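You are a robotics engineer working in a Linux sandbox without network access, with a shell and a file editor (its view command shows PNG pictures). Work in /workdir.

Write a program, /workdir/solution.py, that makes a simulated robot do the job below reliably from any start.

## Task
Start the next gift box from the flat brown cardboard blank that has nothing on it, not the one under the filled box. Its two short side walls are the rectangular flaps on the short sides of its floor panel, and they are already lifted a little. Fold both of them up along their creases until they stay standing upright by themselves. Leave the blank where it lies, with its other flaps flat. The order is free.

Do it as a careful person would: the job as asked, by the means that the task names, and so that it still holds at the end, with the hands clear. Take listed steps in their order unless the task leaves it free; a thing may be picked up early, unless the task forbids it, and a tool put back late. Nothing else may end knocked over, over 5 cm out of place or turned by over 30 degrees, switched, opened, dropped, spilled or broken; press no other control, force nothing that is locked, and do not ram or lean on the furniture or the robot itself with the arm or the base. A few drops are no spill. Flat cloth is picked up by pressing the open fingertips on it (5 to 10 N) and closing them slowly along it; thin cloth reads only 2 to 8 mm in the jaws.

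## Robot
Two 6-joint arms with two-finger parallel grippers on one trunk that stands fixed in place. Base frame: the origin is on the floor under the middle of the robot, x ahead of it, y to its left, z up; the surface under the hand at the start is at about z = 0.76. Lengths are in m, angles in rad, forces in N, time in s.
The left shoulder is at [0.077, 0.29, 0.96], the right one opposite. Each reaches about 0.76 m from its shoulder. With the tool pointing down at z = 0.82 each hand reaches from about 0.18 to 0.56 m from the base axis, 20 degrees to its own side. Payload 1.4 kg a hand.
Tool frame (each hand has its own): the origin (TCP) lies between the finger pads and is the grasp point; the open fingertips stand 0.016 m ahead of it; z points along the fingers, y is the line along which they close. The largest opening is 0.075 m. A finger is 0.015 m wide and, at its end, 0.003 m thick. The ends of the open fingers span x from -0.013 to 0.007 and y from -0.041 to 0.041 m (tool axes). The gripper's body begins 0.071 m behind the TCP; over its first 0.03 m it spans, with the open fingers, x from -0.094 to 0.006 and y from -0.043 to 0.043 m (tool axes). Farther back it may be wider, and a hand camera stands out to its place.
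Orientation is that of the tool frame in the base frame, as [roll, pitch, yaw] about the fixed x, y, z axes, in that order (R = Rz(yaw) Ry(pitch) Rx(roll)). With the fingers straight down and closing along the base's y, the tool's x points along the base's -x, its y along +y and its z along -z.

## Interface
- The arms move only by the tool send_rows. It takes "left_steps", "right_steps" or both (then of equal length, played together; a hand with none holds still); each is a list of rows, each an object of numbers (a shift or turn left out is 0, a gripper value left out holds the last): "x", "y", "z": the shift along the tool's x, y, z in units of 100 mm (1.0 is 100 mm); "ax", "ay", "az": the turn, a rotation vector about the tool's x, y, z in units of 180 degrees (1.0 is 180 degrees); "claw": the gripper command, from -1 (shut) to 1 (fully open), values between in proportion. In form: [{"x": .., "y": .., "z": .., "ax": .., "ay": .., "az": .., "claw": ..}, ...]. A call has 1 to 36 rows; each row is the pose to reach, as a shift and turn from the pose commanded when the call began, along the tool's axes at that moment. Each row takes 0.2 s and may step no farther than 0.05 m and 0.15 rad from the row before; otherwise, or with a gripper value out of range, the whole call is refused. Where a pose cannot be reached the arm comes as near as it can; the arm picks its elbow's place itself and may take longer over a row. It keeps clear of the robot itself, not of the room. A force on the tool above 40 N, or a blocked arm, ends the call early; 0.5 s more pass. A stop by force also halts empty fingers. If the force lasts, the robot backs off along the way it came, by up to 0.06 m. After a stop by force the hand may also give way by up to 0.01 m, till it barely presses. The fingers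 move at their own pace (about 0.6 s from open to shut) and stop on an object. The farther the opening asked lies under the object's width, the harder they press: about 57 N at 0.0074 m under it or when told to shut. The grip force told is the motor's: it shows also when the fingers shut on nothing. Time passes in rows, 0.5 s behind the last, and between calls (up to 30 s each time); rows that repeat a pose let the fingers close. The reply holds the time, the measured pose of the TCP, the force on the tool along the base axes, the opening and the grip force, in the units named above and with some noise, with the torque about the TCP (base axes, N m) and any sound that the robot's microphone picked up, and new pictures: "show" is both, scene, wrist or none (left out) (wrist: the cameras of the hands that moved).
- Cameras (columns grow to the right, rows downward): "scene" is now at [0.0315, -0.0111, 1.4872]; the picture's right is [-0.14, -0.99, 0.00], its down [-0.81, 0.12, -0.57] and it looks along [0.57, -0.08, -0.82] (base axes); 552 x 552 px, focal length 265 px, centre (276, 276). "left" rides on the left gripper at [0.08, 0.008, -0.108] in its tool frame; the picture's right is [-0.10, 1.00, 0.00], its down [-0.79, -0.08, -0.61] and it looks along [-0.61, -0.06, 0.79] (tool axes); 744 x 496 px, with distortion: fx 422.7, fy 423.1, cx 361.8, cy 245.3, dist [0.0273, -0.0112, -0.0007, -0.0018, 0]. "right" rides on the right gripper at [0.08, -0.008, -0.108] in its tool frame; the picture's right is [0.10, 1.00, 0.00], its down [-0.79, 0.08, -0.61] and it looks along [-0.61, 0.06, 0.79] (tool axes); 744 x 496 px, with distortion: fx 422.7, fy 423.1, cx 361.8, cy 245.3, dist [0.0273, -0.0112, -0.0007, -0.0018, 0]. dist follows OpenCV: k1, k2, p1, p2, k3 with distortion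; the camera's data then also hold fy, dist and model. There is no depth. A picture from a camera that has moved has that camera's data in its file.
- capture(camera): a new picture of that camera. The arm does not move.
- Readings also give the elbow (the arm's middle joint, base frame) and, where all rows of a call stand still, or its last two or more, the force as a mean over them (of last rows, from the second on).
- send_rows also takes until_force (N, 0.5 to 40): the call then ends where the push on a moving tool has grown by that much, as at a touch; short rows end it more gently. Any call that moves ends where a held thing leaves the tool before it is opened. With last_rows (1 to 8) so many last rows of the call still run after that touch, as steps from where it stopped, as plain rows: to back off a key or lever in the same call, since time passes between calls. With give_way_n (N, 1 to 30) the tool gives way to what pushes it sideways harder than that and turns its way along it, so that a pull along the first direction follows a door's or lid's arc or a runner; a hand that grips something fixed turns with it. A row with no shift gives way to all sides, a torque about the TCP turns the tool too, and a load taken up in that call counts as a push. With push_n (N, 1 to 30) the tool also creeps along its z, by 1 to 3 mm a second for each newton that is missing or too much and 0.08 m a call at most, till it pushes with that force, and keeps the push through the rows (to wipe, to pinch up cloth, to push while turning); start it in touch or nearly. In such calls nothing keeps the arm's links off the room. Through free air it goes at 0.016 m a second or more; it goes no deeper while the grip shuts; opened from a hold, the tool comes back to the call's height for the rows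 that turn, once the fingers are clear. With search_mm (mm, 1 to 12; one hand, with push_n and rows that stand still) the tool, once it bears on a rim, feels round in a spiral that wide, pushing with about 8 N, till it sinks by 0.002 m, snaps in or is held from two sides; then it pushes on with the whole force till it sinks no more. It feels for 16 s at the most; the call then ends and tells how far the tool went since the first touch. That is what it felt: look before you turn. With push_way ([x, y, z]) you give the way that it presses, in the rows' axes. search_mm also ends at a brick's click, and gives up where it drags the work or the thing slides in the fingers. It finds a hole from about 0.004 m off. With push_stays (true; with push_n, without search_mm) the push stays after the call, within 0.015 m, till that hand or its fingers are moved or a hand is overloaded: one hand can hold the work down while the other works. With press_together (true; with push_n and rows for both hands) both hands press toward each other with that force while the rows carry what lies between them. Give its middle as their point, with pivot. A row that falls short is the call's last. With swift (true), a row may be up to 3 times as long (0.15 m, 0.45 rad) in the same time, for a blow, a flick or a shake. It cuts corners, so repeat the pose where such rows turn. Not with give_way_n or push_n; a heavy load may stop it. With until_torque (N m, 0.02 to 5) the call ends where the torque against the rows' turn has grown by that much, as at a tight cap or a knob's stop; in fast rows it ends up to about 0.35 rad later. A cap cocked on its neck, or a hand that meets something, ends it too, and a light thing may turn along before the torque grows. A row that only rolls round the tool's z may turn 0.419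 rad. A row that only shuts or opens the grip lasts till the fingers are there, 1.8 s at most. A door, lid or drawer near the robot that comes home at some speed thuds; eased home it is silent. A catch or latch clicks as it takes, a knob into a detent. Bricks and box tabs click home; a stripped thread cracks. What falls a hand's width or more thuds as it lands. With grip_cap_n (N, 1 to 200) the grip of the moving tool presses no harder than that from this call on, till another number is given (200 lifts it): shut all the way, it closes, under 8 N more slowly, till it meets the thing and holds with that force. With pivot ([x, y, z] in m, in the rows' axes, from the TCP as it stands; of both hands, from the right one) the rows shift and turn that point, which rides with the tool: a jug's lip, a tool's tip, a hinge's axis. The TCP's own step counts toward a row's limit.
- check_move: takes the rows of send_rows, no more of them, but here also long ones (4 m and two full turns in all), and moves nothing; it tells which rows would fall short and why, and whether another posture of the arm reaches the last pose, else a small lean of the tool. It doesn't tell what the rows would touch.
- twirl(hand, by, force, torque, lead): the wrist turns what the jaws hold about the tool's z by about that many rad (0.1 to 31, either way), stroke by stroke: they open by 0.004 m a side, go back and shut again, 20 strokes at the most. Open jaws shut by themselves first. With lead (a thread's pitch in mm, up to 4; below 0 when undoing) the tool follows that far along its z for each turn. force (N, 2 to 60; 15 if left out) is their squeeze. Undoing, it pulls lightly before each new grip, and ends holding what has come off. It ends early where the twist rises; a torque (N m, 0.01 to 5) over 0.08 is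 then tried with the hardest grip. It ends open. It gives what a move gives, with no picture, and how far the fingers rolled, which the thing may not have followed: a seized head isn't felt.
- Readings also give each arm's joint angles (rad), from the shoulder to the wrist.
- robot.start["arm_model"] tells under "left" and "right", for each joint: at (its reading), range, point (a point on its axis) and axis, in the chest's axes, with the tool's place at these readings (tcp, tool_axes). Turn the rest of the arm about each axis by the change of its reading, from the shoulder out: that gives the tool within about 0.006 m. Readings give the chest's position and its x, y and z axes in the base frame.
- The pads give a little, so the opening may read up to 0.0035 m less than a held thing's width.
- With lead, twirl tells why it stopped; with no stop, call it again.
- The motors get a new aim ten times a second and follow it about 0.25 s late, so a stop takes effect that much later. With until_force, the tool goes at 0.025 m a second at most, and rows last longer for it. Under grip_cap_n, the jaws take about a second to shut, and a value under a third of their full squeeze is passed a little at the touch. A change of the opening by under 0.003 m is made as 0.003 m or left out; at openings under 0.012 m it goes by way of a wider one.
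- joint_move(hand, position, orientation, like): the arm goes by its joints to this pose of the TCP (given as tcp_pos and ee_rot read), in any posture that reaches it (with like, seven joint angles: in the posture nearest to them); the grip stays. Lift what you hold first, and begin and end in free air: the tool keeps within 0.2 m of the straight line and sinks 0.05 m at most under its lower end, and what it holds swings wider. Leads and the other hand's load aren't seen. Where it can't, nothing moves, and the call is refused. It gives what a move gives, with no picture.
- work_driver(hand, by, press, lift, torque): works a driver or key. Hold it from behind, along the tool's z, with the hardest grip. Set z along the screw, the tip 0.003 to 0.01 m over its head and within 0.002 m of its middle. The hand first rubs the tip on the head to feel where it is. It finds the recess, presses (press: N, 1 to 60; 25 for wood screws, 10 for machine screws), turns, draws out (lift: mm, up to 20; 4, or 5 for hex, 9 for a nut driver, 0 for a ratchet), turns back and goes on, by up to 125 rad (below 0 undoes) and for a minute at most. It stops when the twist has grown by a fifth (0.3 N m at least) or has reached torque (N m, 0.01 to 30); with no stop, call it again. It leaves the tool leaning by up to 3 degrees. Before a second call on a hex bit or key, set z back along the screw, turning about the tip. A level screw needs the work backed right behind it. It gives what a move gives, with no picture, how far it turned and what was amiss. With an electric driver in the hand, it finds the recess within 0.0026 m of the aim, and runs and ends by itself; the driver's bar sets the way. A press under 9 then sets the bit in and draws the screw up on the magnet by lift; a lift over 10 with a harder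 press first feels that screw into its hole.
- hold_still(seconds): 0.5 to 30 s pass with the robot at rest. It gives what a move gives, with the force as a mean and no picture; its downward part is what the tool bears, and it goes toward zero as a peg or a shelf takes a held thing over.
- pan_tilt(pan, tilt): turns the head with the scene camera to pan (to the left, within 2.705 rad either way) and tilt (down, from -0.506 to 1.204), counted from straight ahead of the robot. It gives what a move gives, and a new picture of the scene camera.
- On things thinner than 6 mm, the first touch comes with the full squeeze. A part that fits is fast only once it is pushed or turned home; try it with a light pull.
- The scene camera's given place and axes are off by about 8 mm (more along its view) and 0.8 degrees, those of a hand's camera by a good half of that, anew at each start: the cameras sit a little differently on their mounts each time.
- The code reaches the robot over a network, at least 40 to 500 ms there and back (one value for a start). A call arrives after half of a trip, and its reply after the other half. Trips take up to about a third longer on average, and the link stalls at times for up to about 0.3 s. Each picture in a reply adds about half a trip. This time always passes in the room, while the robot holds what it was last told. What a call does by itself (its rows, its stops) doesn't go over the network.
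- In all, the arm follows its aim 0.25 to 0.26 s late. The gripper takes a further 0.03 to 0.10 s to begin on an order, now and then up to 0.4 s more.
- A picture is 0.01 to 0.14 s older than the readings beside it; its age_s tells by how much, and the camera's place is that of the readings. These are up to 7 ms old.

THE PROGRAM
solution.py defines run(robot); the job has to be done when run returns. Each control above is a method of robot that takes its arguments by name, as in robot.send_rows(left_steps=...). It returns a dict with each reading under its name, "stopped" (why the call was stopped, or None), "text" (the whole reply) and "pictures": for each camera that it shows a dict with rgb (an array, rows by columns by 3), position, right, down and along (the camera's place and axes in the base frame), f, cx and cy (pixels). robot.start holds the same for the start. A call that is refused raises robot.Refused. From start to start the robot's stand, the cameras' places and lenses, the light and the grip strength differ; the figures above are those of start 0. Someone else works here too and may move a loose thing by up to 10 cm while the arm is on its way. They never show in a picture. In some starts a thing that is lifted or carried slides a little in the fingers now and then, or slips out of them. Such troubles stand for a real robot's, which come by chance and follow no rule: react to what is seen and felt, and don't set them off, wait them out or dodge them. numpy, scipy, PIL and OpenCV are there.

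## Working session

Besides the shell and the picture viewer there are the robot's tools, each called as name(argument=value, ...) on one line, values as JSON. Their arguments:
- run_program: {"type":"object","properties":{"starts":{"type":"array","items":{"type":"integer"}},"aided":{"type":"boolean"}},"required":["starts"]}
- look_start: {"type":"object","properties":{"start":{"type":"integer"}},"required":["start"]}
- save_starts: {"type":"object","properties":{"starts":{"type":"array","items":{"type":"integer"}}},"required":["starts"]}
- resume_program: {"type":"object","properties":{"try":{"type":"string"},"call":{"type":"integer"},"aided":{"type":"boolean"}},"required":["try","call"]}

Start 0 reads:
time: 0.0
left_tcp_pos: [0.3037, 0.1404, 0.9728]
left_ee_rot: [3.14, 0.007, 3.138]
left_force: [0.3, -0.2, 0.7]
left_wrist_torque: [0.0, 0.03, 0.02]
left_finger_gap: 0.075
left_gripper_force: 0.1
left_joint angles: [0.51, 0.213, 0.0, 1.616, 1.307, 1.576, 0.506]
left_elbow: [0.126, 0.263, 1.218]
right_tcp_pos: [0.3056, -0.1354, 1.0119]
right_ee_rot: [-3.138, 0.004, -3.138]
right_force: [-0.9, -0.3, 0.4]
right_wrist_torque: [0.0, -0.01, 0.0]
right_finger_gap: 0.075
right_gripper_force: 0.0
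right_joint angles: [0.52, 0.241, 0.0, 1.428, 1.471, 1.576, 0.517]
right_elbow: [0.1319, -0.259, 1.2158]
chest position: [-0.0001, 0.0001, 0.9599]
chest axes: [[1.0, 0.0004, 0.0], [-0.0004, 1.0, 0.0], [0.0, 0.0, 1.0]]
head pan, tilt: [-0.143, 0.958]
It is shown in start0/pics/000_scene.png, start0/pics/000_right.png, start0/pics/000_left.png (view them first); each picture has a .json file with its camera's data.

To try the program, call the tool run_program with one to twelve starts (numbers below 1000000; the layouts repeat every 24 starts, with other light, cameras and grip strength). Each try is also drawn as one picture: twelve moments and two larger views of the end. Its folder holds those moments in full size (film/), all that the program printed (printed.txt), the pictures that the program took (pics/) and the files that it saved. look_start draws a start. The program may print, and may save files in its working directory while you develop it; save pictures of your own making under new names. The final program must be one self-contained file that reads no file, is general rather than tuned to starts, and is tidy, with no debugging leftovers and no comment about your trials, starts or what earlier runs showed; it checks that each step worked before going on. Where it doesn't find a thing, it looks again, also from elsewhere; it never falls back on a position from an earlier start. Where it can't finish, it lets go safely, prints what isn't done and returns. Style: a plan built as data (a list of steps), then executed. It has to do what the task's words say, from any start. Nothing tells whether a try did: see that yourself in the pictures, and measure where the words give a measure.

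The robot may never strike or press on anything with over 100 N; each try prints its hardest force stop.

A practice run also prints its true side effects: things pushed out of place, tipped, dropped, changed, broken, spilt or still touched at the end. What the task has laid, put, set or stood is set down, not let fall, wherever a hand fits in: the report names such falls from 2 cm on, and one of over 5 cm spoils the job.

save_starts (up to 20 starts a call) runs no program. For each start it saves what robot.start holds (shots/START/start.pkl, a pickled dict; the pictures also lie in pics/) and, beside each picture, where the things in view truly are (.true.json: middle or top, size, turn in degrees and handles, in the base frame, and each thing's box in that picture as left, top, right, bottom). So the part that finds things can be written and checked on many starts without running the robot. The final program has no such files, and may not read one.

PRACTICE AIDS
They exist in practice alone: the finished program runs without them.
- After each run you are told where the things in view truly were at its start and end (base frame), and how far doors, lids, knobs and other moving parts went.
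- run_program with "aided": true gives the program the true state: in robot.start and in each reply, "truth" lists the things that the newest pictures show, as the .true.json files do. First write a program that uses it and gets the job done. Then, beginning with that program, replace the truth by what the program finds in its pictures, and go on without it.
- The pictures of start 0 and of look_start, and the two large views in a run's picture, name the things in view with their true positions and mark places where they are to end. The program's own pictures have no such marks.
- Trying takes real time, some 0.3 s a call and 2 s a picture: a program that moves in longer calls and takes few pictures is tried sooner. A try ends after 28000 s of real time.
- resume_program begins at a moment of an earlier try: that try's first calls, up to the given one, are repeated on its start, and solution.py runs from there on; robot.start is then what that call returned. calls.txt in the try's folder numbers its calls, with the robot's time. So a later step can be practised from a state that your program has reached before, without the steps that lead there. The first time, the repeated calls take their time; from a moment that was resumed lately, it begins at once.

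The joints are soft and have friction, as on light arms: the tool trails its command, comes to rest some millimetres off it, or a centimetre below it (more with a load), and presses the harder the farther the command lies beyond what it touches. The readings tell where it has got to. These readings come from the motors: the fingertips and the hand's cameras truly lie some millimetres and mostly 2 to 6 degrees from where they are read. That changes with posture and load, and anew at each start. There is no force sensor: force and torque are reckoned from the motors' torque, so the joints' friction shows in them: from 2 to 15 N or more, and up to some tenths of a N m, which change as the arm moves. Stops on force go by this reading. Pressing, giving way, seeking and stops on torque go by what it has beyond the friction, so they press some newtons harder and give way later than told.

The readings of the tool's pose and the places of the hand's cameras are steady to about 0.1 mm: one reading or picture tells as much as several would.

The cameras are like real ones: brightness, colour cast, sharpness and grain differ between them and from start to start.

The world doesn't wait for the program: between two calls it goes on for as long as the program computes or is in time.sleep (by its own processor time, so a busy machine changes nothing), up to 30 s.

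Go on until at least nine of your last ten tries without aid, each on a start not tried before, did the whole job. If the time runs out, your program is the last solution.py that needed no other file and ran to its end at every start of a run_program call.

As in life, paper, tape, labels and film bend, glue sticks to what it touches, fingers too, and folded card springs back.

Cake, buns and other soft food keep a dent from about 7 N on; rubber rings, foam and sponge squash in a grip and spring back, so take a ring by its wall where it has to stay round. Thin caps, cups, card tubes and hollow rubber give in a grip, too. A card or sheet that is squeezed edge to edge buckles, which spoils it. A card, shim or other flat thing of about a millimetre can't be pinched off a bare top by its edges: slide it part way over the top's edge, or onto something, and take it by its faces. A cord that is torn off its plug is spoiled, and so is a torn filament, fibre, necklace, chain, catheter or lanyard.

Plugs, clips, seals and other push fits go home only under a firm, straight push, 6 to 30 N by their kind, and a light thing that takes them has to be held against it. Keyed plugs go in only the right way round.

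```bash
cd /workdir; ls -laR . | head -50; cat start0/pics/*.json; nproc; free -g; python3 -V
```

```text
.:
total 16
drwxr-xr-x  4 agent agent 4096 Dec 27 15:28 .
drwxr-xr-x 22 root  root  4096 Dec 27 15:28 ..
drwxr-xr-x  2 agent agent 4096 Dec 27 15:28 pics
drwxr-xr-x  3 agent agent 4096 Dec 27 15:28 start0

./pics:
total 8
drwxr-xr-x 2 agent agent 4096 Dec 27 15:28 .
drwxr-xr-x 4 agent agent 4096 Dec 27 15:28 ..

./start0:
total 12
drwxr-xr-x 3 agent agent 4096 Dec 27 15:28 .
drwxr-xr-x 4 agent agent 4096 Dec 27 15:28 ..
drwxr-xr-x 2 agent agent 4096 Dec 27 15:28 pics

./start0/pics:
total 1696
drwxr-xr-x 2 agent agent   4096 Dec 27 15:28 .
drwxr-xr-x 3 agent agent   4096 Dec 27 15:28 ..
-rw-r--r-- 1 agent agent    278 Jan  1  1970 000_left.json
-rw-r--r-- 1 agent agent 599875 Jan  1  1970 000_left.png
-rw-r--r-- 1 agent agent    279 Jan  1  1970 000_right.json
-rw-r--r-- 1 agent agent 684031 Jan  1  1970 000_right.png
-rw-r--r-- 1 agent agent    199 Jan  1  1970 000_scene.json
-rw-r--r-- 1 agent agent 428065 Jan  1  1970 000_scene.png
{"position": [0.2229, 0.1474, 1.0798], "right": [0.0997, 0.995, 0.0025], "down": [0.7835, -0.0801, 0.6163], "along": [0.6134, -0.0596, -0.7875], "f": 422.7, "cx": 361.8, "cy": 245.3, "fy": 423.1, "dist": [0.0273, -0.0112, -0.0007, -0.0018, 0], "model": "radial", "age_s": 0.043}{"position": [0.226, -0.1431, 1.1195], "right": [-0.1025, 0.9947, -0.0036], "down": [0.7851, 0.0831, 0.6138], "along": [0.6108, 0.0601, -0.7895], "f": 422.7, "cx": 361.8, "cy": 245.3, "fy": 423.1, "dist": [0.0273, -0.0112, -0.0007, -0.0018, 0], "model": "radial", "age_s": 0.033}{"position": [0.0315, -0.0111, 1.4872], "right": [-0.142, -0.9899, 0.0], "down": [-0.8101, 0.1162, -0.5747], "along": [0.5689, -0.0816, -0.8184], "f": 265.3, "cx": 276.0, "cy": 276.0, "age_s":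 0.039}2
               total        used        free      shared  buff/cache   available
Mem:               3           0           3           0           0           3
Swap:              0           0           0
Python 3.13.15
```

View /workdir/start0/pics/000_scene.png

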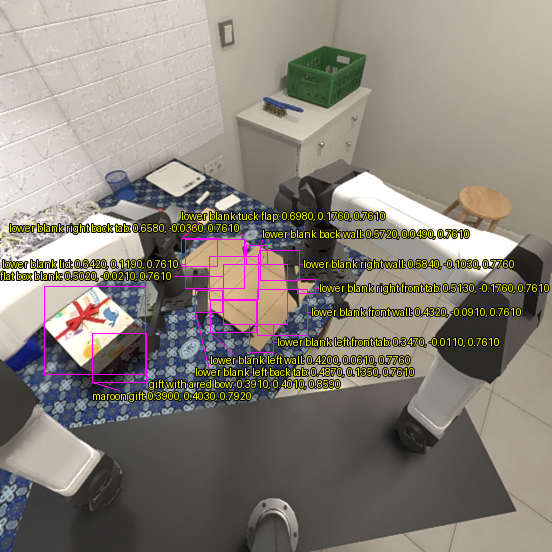

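View /workdir/start0/pics/000_right.png

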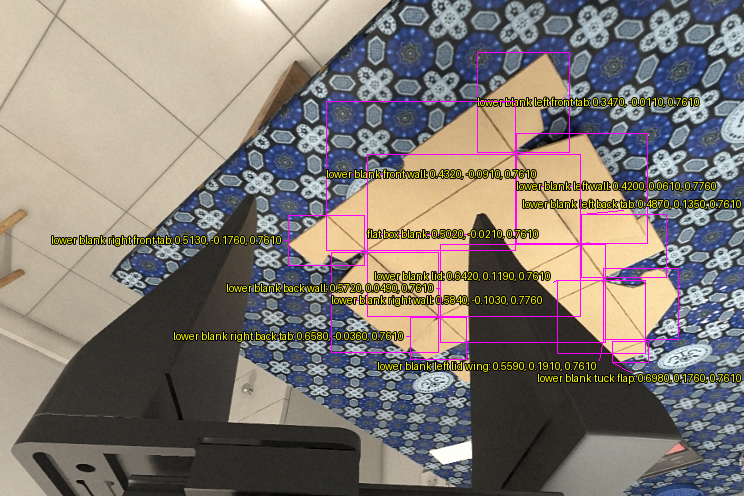

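View /workdir/start0/pics/000_left.png

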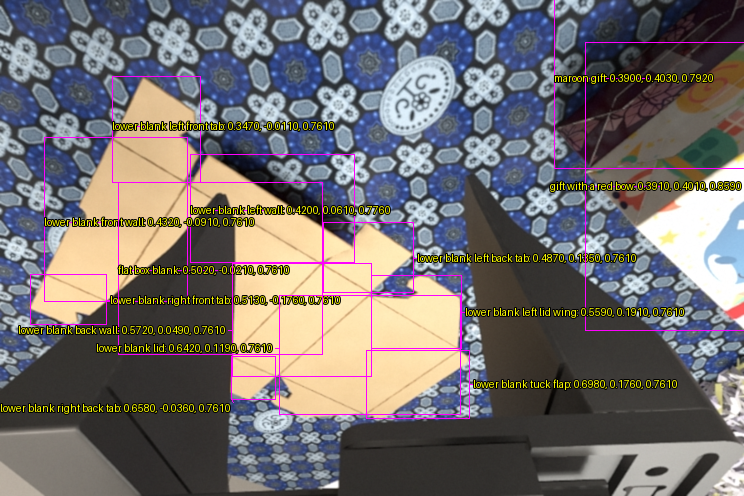

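save_starts(starts=[0,1,2,3,4,5,6,7,8,9,10,11,12,13,14,15,16,17,18,19])

```text
shots/0: start.pkl, pics/000_scene.true.json, pics/000_right.true.json, pics/000_left.true.json
shots/1: start.pkl, pics/000_scene.true.json, pics/000_right.true.json, pics/000_left.true.json
shots/2: start.pkl, pics/000_scene.true.json, pics/000_right.true.json, pics/000_left.true.json
shots/3: start.pkl, pics/000_scene.true.json, pics/000_right.true.json, pics/000_left.true.json
shots/4: start.pkl, pics/000_scene.true.json, pics/000_right.true.json, pics/000_left.true.json
shots/5: start.pkl, pics/000_scene.true.json, pics/000_right.true.json, pics/000_left.true.json
shots/6: start.pkl, pics/000_scene.true.json, pics/000_right.true.json, pics/000_left.true.json
shots/7: start.pkl, pics/000_scene.true.json, pics/000_right.true.json, pics/000_left.true.json
shots/8: start.pkl, pics/000_scene.true.json, pics/000_right.true.json, pics/000_left.true.json
shots/9: start.pkl, pics/000_scene.true.json, pics/000_right.true.json, pics/000_left.true.json
shots/10: start.pkl, pics/000_scene.true.json, pics/000_right.true.json, pics/000_left.true.json
shots/11: start.pkl, pics/000_scene.true.json, pics/000_right.true.json, pics/000_left.true.json
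shots/12: start.pkl, pics/000_scene.true.json, pics/000_right.true.json, pics/000_left.true.json
shots/13: start.pkl, pics/000_scene.true.json, pics/000_right.true.json, pics/000_left.true.json
shots/14: start.pkl, pics/000_scene.true.json, pics/000_right.true.json, pics/000_left.true.json
shots/15: start.pkl, pics/000_scene.true.json, pics/000_right.true.json, pics/000_left.true.json
shots/16: start.pkl, pics/000_scene.true.json, pics/000_right.true.json, pics/000_left.true.json
shots/17: start.pkl, pics/000_scene.true.json, pics/000_right.true.json, pics/000_left.true.json
shots/18: start.pkl, pics/000_scene.true.json, pics/000_right.true.json, pics/000_left.true.json
shots/19: start.pkl, pics/000_scene.true.json, pics/000_right.true.json, pics/000_left.true.json
```

save_starts(starts=[20,21,22,23])

```text
shots/20: start.pkl, pics/000_scene.true.json, pics/000_right.true.json, pics/000_left.true.json
shots/21: start.pkl, pics/000_scene.true.json, pics/000_right.true.json, pics/000_left.true.json
shots/22: start.pkl, pics/000_scene.true.json, pics/000_right.true.json, pics/000_left.true.json
shots/23: start.pkl, pics/000_scene.true.json, pics/000_right.true.json, pics/000_left.true.json
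```

```bash
cd /workdir; ls shots/0 shots/0/pics; cat shots/0/pics/000_scene.true.json; echo; python3 -c "
import pickle
s=pickle.load(open('shots/0/start.pkl','rb'))
for k,v in s.items():
    if k=='pictures':
        for c,p in v.items(): print(c,{a:(b if a!='rgb' else b.shape) for a,b in p.items()})
    else: print(k,':',v)
"; pip list 2>/dev/null
```

```text
shots/0:
pics
start.pkl

shots/0/pics:
000_left.json
000_left.png
000_left.true.json
000_right.json
000_right.png
000_right.true.json
000_scene.json
000_scene.png
000_scene.true.json
{"time_s": 0.0, "things": [{"name": "lower blank left wall", "centre": [0.42, 0.061, 0.776], "moves": "turns", "axis": [0.71, 0.71, 0.0], "pivot": [0.439, 0.042, 0.761], "now": 30.0, "shut_open": [90.0, 0.0], "box": [210, 300, 256, 332]}, {"name": "lower blank right wall", "centre": [0.584, -0.103, 0.776], "moves": "turns", "axis": [-0.71, -0.71, 0.0], "pivot": [0.565, -0.084, 0.761], "now": 30.0, "shut_open": [90.0, 0.0], "box": [260, 250, 299, 280]}, {"name": "lower blank left front tab", "centre": [0.347, -0.011, 0.761], "moves": "turns", "axis": [0.71, 0.71, 0.0], "pivot": [0.439, 0.042, 0.761], "now": 0.0, "shut_open": [90.0, 0.0], "box": [249, 324, 273, 352]}, {"name": "lower blank left back tab", "centre": [0.487, 0.135, 0.761], "moves": "turns", "axis": [0.71, 0.71, 0.0], "pivot": [0.439, 0.042, 0.761], "now": 0.0, "shut_open": [90.0, 0.0], "box": [195, 290, 222, 312]}, {"name": "lower blank front wall", "centre": [0.432, -0.091, 0.761], "moves": "turns", "axis": [-0.71, 0.71, 0.0], "pivot": [0.454, -0.069, 0.761], "now": 0.0, "shut_open": [90.0, 0.0], "box": [257, 289, 307, 335]}, {"name": "gift with a red bow", "centre": [0.391, 0.401, 0.859], "size": [0.14, 0.181, 0.071], "yaw": -44.0, "tilt": 0, "foot_top_z": [0.824, 0.895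], "box": [44, 286, 145, 374]}, {"name": "lower blank right front tab", "centre": [0.513, -0.176, 0.761], "moves": "turns", "axis": [-0.71, -0.71, 0.0], "pivot": [0.565, -0.084, 0.761], "now": -0.0, "shut_open": [90.0, 0.0], "box": [297, 279, 315, 293]}, {"name": "maroon gift", "centre": [0.39, 0.403, 0.792], "size": [0.14, 0.181, 0.064], "yaw": -45.0, "tilt": 0, "foot_top_z": [0.76, 0.824], "box": [92, 333, 146, 382]}, {"name": "flat box blank", "centre": [0.502, -0.021, 0.761], "size": [0.178, 0.137, 0.001], "yaw": -45.0, "tilt": 0, "foot_top_z": [0.76, 0.761], "box": [223, 264, 287, 324]}, {"name": "lower blank left lid wing", "centre": [0.559, 0.191, 0.761], "moves": "turns", "axis": [0.71, 0.71, 0.0], "pivot": [0.442, 0.039, 0.761], "now": 0.0, "shut_open": [90.0, 0.0]}, {"name": "lower blank back wall", "centre": [0.572, 0.049, 0.761], "moves": "turns", "axis": [0.71, -0.71, 0.0], "pivot": [0.55, 0.027, 0.761], "now": 0.0, "shut_open": [90.0, 0.0], "box": [209, 256, 258, 299]}, {"name": "lower blank lid", "centre": [0.642, 0.119, 0.761], "handles": [[0.684, 0.161, 0.761]], "moves": "turns", "axis": [0.71, -0.71, 0.0], "pivot": [0.594, 0.071, 0.761], "now": -0.0, "shut_open": [90.0, 0.0], "box": [185, 239, 244, 288]}, {"name": "lower blank right back tab", "centre": [0.658, -0.036, 0.761], "moves": "turns", "axis": [-0.71, -0.71, 0.0], "pivot": [0.565, -0.084, 0.761], "now": 0.0, "shut_open": [90.0, 0.0], "box": [246, 245, 267, 264]}, {"name": "lower blank tuck flap", "centre": [0.698, 0.176, 0.761], "moves": "turns", "axis": [0.71, -0.71, 0.0], "pivot": [0.69, 0.167, 0.761], "now": -0.0, "shut_open": [90.0, 0.0], "box": [181, 238, 217, 266]}]}
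stopped : None
text : time: 0.0
left_tcp_pos: [0.3037, 0.1404, 0.9728]
left_ee_rot: [3.14, 0.007, 3.138]
left_force: [0.3, -0.2, 0.7]
left_wrist_torque: [0.0, 0.03, 0.02]
left_finger_gap: 0.075
left_gripper_force: 0.1
left_joint angles: [0.51, 0.213, 0.0, 1.616, 1.307, 1.576, 0.506]
left_elbow: [0.126, 0.263, 1.218]
right_tcp_pos: [0.3056, -0.1354, 1.0119]
right_ee_rot: [-3.138, 0.004, -3.138]
right_force: [-0.9, -0.3, 0.4]
right_wrist_torque: [0.0, -0.01, 0.0]
right_finger_gap: 0.075
right_gripper_force: 0.0
right_joint angles: [0.52, 0.241, 0.0, 1.428, 1.471, 1.576, 0.517]
right_elbow: [0.1319, -0.259, 1.2158]
chest position: [-0.0001, 0.0001, 0.9599]
chest axes: [[1.0, 0.0004, 0.0], [-0.0004, 1.0, 0.0], [0.0, 0.0, 1.0]]
head pan, tilt: [-0.143, 0.958]
time : 0.0
left_tcp_pos : [0.3037, 0.1404, 0.9728]
left_ee_rot : [3.14, 0.007, 3.138]
left_force : [0.3, -0.2, 0.7]
left_wrist_torque : [0.0, 0.03, 0.02]
left_finger_gap : 0.075
left_gripper_force : 0.1
left_joint angles : [0.51, 0.213, 0.0, 1.616, 1.307, 1.576, 0.506]
left_elbow : [0.126, 0.263, 1.218]
right_tcp_pos : [0.3056, -0.1354, 1.0119]
right_ee_rot : [-3.138, 0.004, -3.138]
right_force : [-0.9, -0.3, 0.4]
right_wrist_torque : [0.0, -0.01, 0.0]
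right_finger_gap : 0.075
right_gripper_force : 0.0
right_joint angles : [0.52, 0.241, 0.0, 1.428, 1.471, 1.576, 0.517]
right_elbow : [0.1319, -0.259, 1.2158]
chest position : [-0.0001, 0.0001, 0.9599]
chest axes : [[1.0, 0.0004, 0.0], [-0.0004, 1.0, 0.0], [0.0, 0.0, 1.0]]
head pan, tilt : [-0.143, 0.958]
scene {'position': array([ 0.0315, -0.0111,  1.4872]), 'right': array([-0.142 , -0.9899,  0.    ]), 'down': array([-0.8101,  0.1162, -0.5747]), 'along': array([ 0.5689, -0.0816, -0.8184]), 'f': 265.3, 'cx': 276.0, 'cy': 276.0, 'age_s': 0.039, 'rgb': (552, 552, 3)}
right {'position': array([ 0.226 , -0.1431,  1.1195]), 'right': array([-0.1025,  0.9947, -0.0036]), 'down': array([0.7851, 0.0831, 0.6138]), 'along': array([ 0.6108,  0.0601, -0.7895]), 'f': 422.7, 'cx': 361.8, 'cy': 245.3, 'fy': 423.1, 'dist': array([ 0.0273, -0.0112, -0.0007, -0.0018,  0.    ]), 'model': 'radial', 'age_s': 0.033, 'rgb': (496, 744, 3)}
left {'position': array([0.2229, 0.1474, 1.0798]), 'right': array([0.0997, 0.995 , 0.0025]), 'down': array([ 0.7835, -0.0801,  0.6163]), 'along': array([ 0.6134, -0.0596, -0.7875]), 'f': 422.7, 'cx': 361.8, 'cy': 245.3, 'fy': 423.1, 'dist': array([ 0.0273, -0.0112, -0.0007, -0.0018,  0.    ]), 'model': 'radial', 'age_s': 0.043, 'rgb': (496, 744, 3)}
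arm_model : {'left': {'at': [0.50999, 0.21293, 0.0, 1.61687, 1.30673, 1.57638, 0.50632], 'range': [[-2.58309, 3.01942], [-1.53589, 2.05949], [0.0, 0.0], [0.03491, 3.05433], [-1.53589, 1.53589], [0.03491, 3.10669], [-2.05949, 2.05949]], 'point': [[0.06, 0.3, -0.0409], [0.0774, 0.2902, 0.0], [0.0774, 0.2902, 0.0], [0.1261, 0.263, 0.258], [0.3462, 0.1399, 0.2533], [0.3811, 0.1204, 0.1795], [0.3468, 0.1398, 0.144]], 'axis': [[0.0, 0.0, -1.0], [0.4881, 0.8728, 0.0], [0.0, 0.0, 0.0], [0.4881, 0.8728, 0.0], [0.4881, 0.8728, 0.0], [0.8728, -0.4881, 0.0051], [-0.0072, -0.0023, 1.0]], 'slides': [False, False, False, False, False, False, False], 'tcp': [0.3038, 0.1403, 0.0127], 'tool_axes': [[-1.0, 0.0037, -0.0072], [0.0037, 1.0, 0.0024], [0.0072, 0.0023, -1.0]]}, 'right': {'at': [0.51993, 0.24051, 0.0, 1.42785, 1.47114, 1.57568, 0.51644], 'range': [[-2.58309, 3.01942], [-1.53589, 2.05949], [0.0, 0.0], [0.03491, 3.05433], [-1.53589, 1.53589], [0.03491, 3.10669], [-2.05949, 2.05949]], 'point': [[0.06, -0.3, -0.0409], [0.0773, -0.29, 0.0], [0.0773, -0.29, 0.0], [0.1319, -0.2588, 0.2564], [0.3486, -0.1347, 0.2922], [0.383, -0.1151, 0.2183], [0.3489, -0.1348, 0.1829]], 'axis': [[0.0, 0.0, 1.0], [-0.4968, 0.8679, 0.0], [0.0, 0.0, 0.0], [-0.4968, 0.8679, 0.0], [-0.4968, 0.8679, 0.0], [-0.8679, -0.4968, -0.0021], [0.0043, -0.0033, -1.0]], 'slides': [False, False, False, False, False, False, False], 'tcp': [0.3055, -0.1354, 0.0518], 'tool_axes': [[-1.0, -0.0036, -0.0042], [-0.0036, 1.0, -0.0033], [0.0043, -0.0033, -1.0]]}}
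```

```bash
cd /workdir; mkdir -p dev; cat > dev/sheet.py <<'E'
import pickle,numpy as np,cv2
for k in range(4):
    ims=[]
    for i in range(k*6,k*6+6):
        s=pickle.load(open(f'shots/{i}/start.pkl','rb'))
        im=s['pictures']['scene']['rgb'][:,:,::-1].copy()
        im=cv2.resize(im,(600,600))
        cv2.putText(im,str(i),(5,25),0,0.9,(0,255,255),2)
        ims.append(im)
    cv2.imwrite(f'dev/sheet{k}.png',np.vstack([np.hstack(ims[:3]),np.hstack(ims[3:])]))
E
python3 dev/sheet.py
```

```text
(no output)
```

View /workdir/dev/sheet0.png

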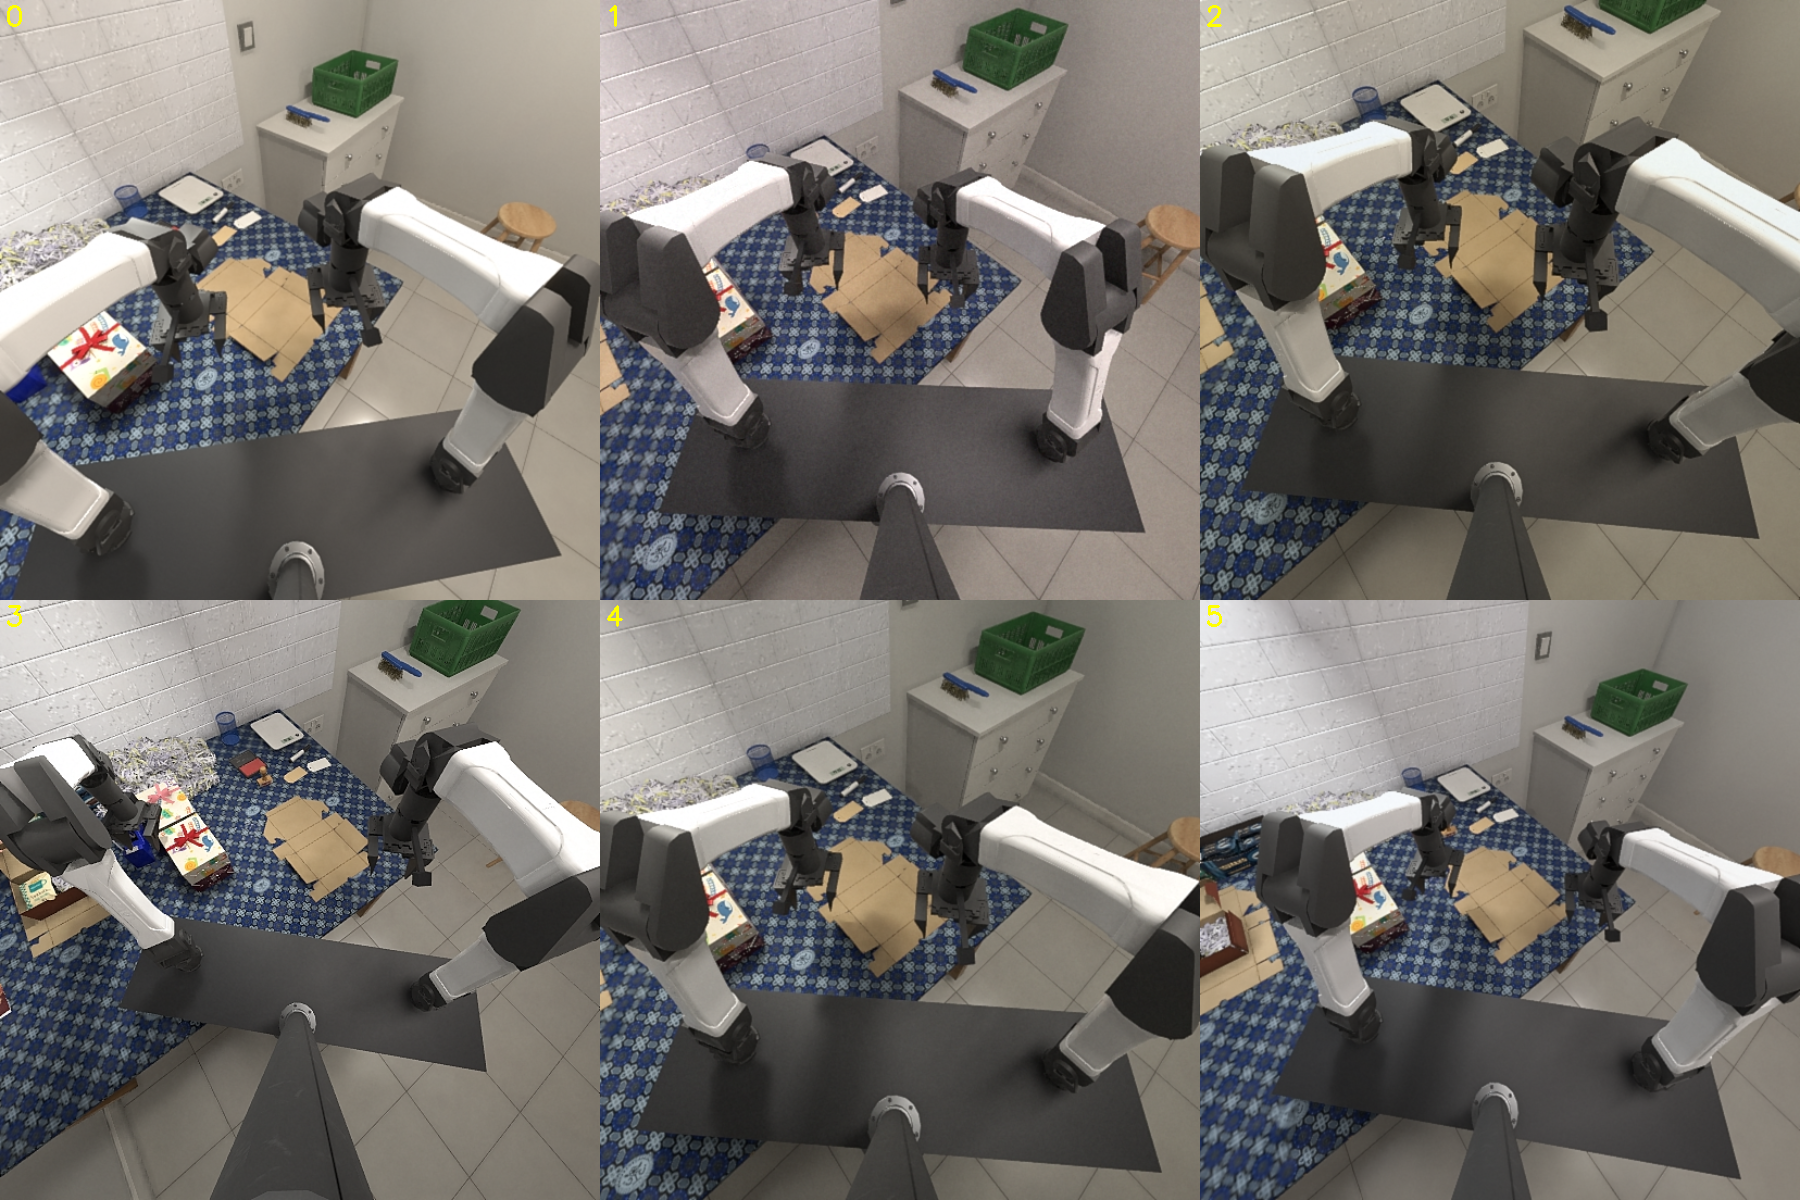

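View /workdir/dev/sheet1.png

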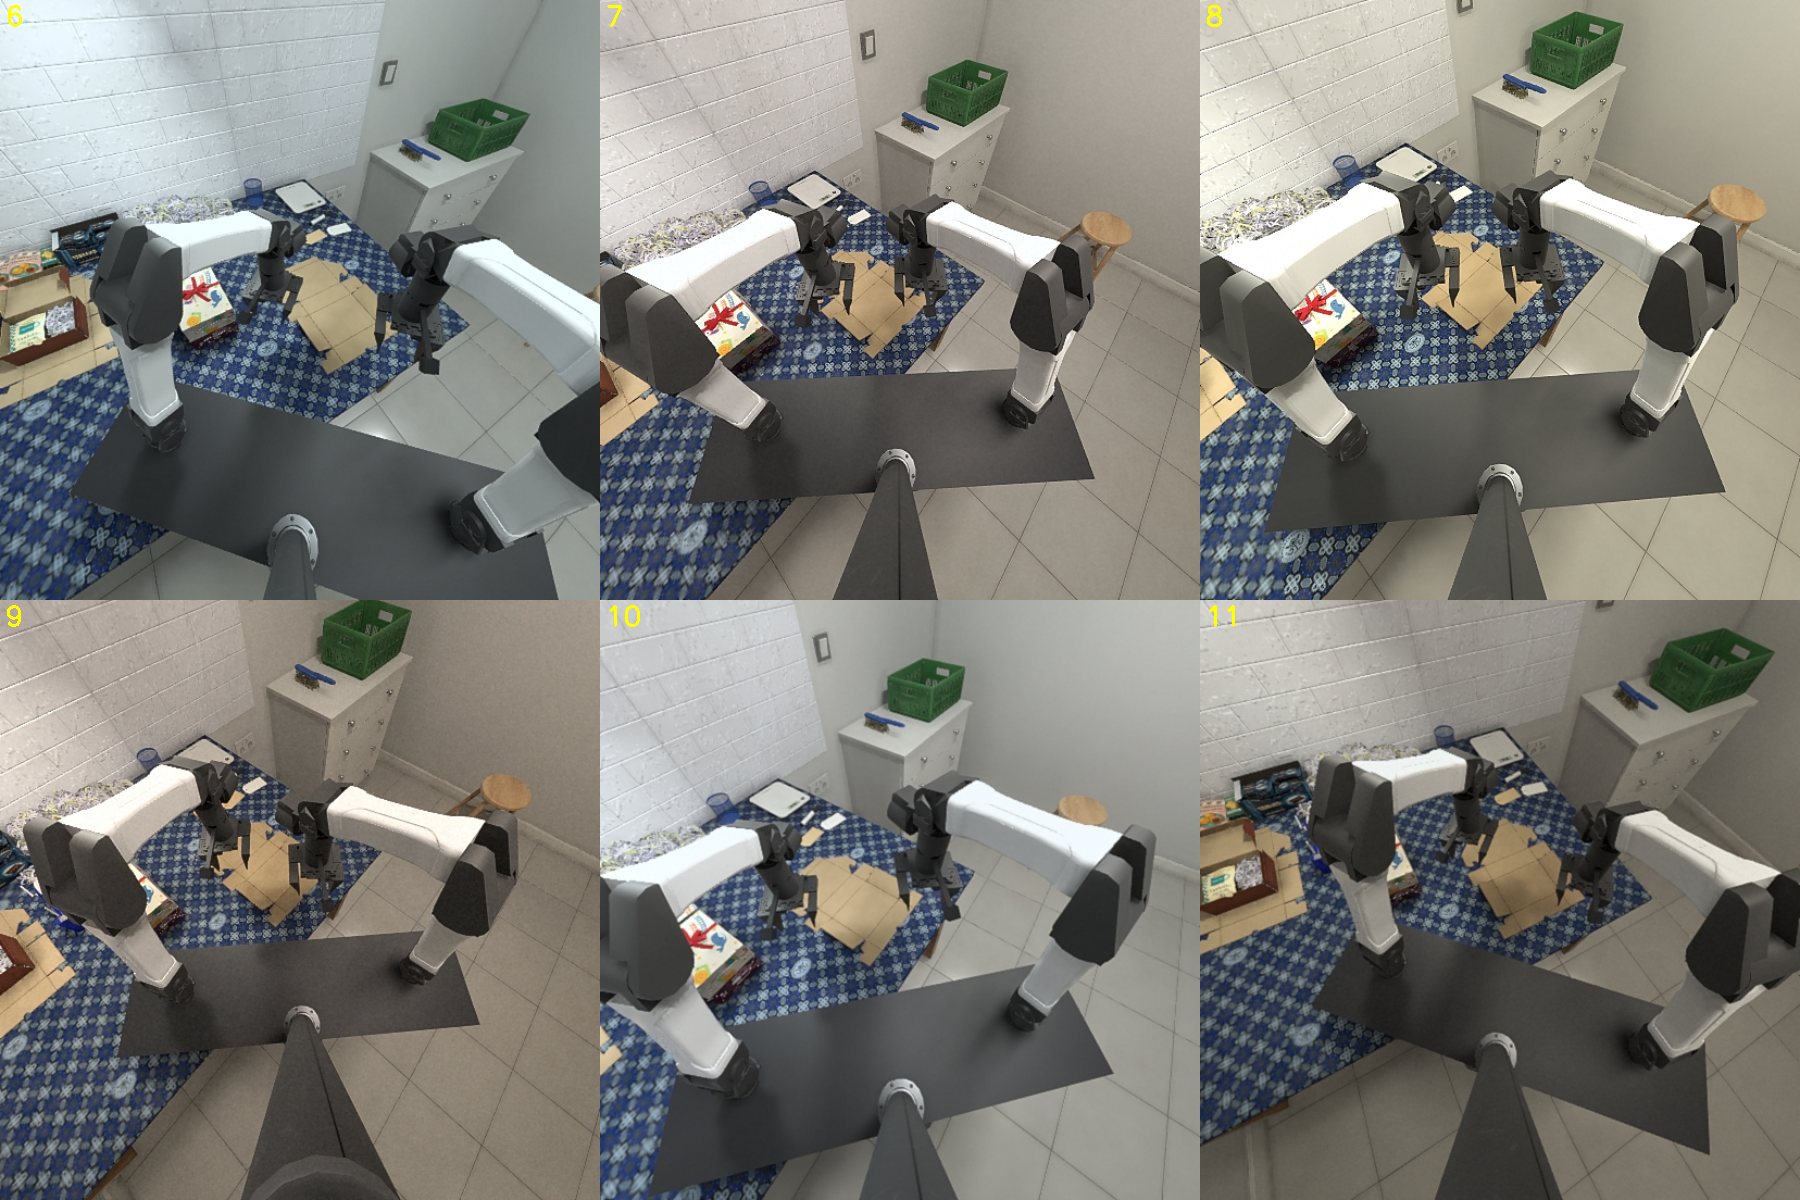

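View /workdir/dev/sheet2.png

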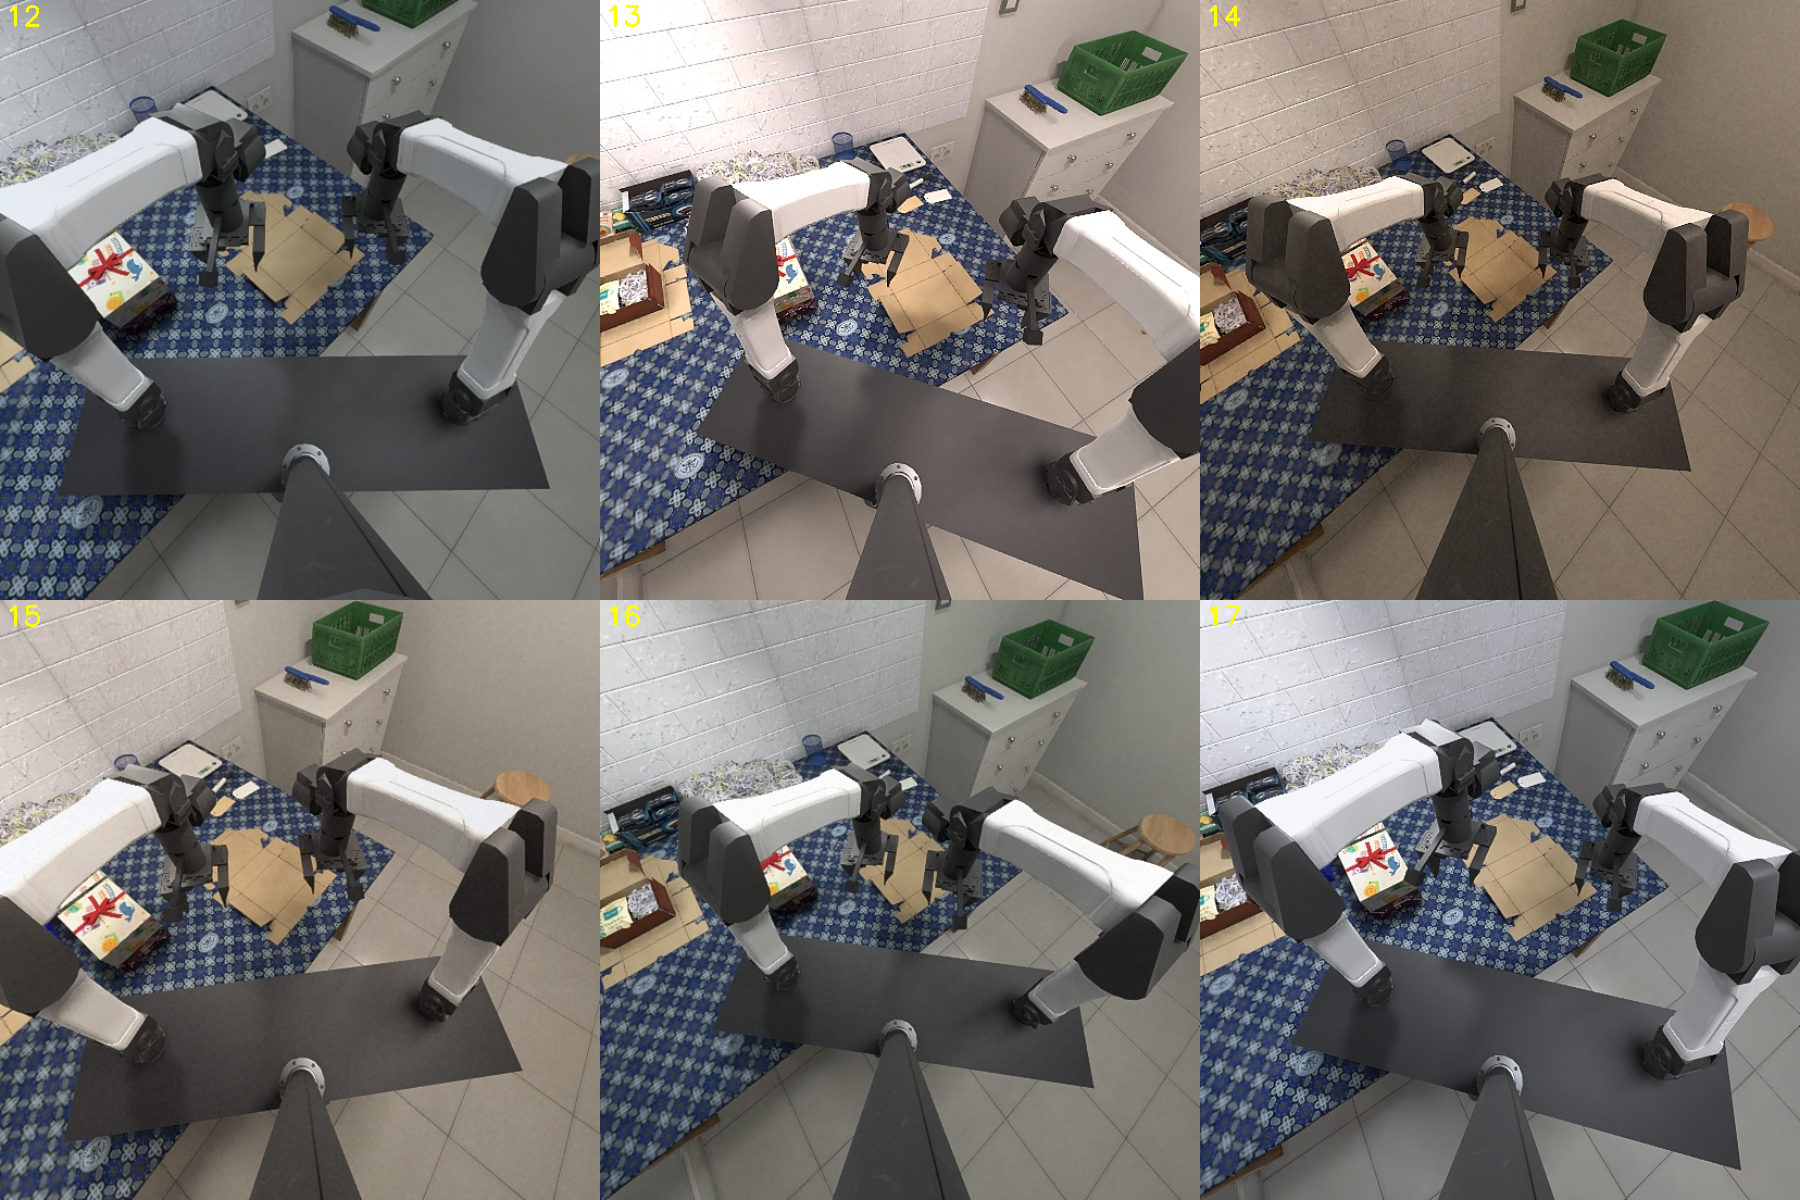

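View /workdir/dev/sheet3.png

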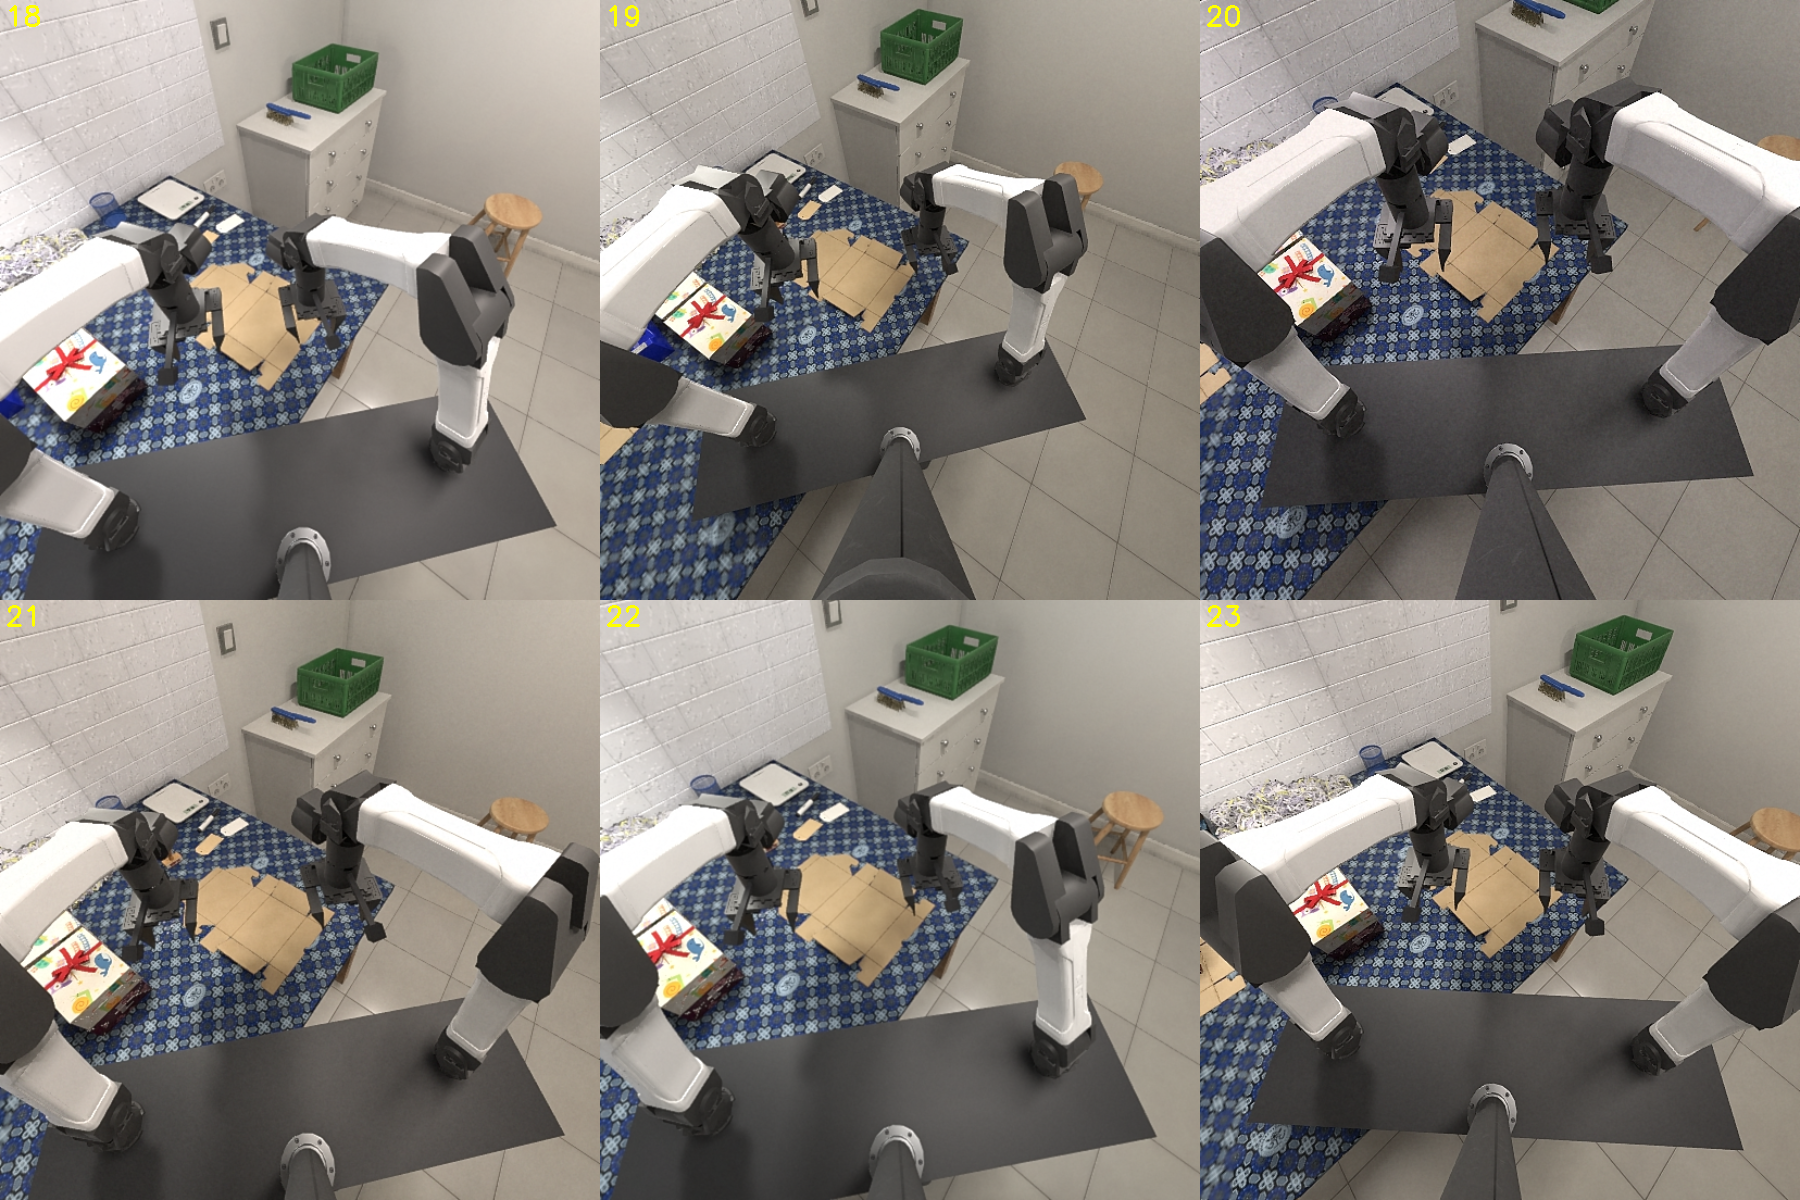

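```bash
cd /workdir; cat > dev/tr.py <<'E'
import json,glob,numpy as np,pickle
for i in range(24):
    th={}
    for c in ['scene','left','right']:
        for t in json.load(open(f'shots/{i}/pics/000_{c}.true.json'))['things']: th[t['name']]=t
    s=pickle.load(open(f'shots/{i}/start.pkl','rb'))
    b=th.get('flat box blank')
    print(i,b['centre'],b['size'],b['yaw'],[ (th[k]['now'],th[k]['centre'],th[k]['pivot']) for k in ['lower blank left wall','lower blank right wall'] if k in th], s['left_tcp_pos'],s['head pan, tilt'])
    print('    ',[(k,v['centre'],v.get('size')) for k,v in th.items() if not k.startswith('lower blank') and k!='flat box blank'])
E
python3 dev/tr.py
```

```text
0 [0.502, -0.021, 0.761] [0.178, 0.137, 0.001] -45.0 [(30.0, [0.42, 0.061, 0.776], [0.439, 0.042, 0.761]), (30.0, [0.584, -0.103, 0.776], [0.565, -0.084, 0.761])] [0.3037, 0.1404, 0.9728] [-0.143, 0.958]
     [('gift with a red bow', [0.391, 0.401, 0.859], [0.14, 0.181, 0.071]), ('maroon gift', [0.39, 0.403, 0.792], [0.14, 0.181, 0.064])]
1 [0.431, 0.05, 0.761] [0.178, 0.137, 0.001] -45.0 [(30.0, [0.35, 0.131, 0.776], [0.368, 0.113, 0.761]), (30.0, [0.513, -0.032, 0.776], [0.494, -0.013, 0.761])] [0.3455, 0.1928, 0.9587] [0.044, 1.065]
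     [('gift with a red bow', [0.32, 0.472, 0.859], [0.14, 0.181, 0.071]), ('maroon gift', [0.319, 0.474, 0.792], [0.14, 0.181, 0.064]), ('gift with a pink bow', [0.458, 0.607, 0.859], [0.14, 0.181, 0.071])]
2 [0.467, 0.014, 0.761] [0.178, 0.137, 0.001] -45.0 [(30.0, [0.385, 0.096, 0.776], [0.404, 0.077, 0.761]), (30.0, [0.548, -0.067, 0.776], [0.53, -0.049, 0.761])] [0.3595, 0.1673, 0.9214] [0.065, 1.138]
     [('gift with a red bow', [0.356, 0.436, 0.859], [0.14, 0.181, 0.071]), ('maroon gift', [0.355, 0.438, 0.792], [0.14, 0.181, 0.064]), ('gift with a pink bow', [0.494, 0.571, 0.859], [0.14, 0.181, 0.071])]Traceback (most recent call last):
  File "/workdir/dev/tr.py", line 8, in <module>
    print(i,b['centre'],b['size'],b['yaw'],[ (th[k]['now'],th[k]['centre'],th[k]['pivot']) for k in ['lower blank left wall','lower blank right wall'] if k in th], s['left_tcp_pos'],s['head pan, tilt'])
            ~^^^^^^^^^^
TypeError: 'NoneType' object is not subscriptable
```

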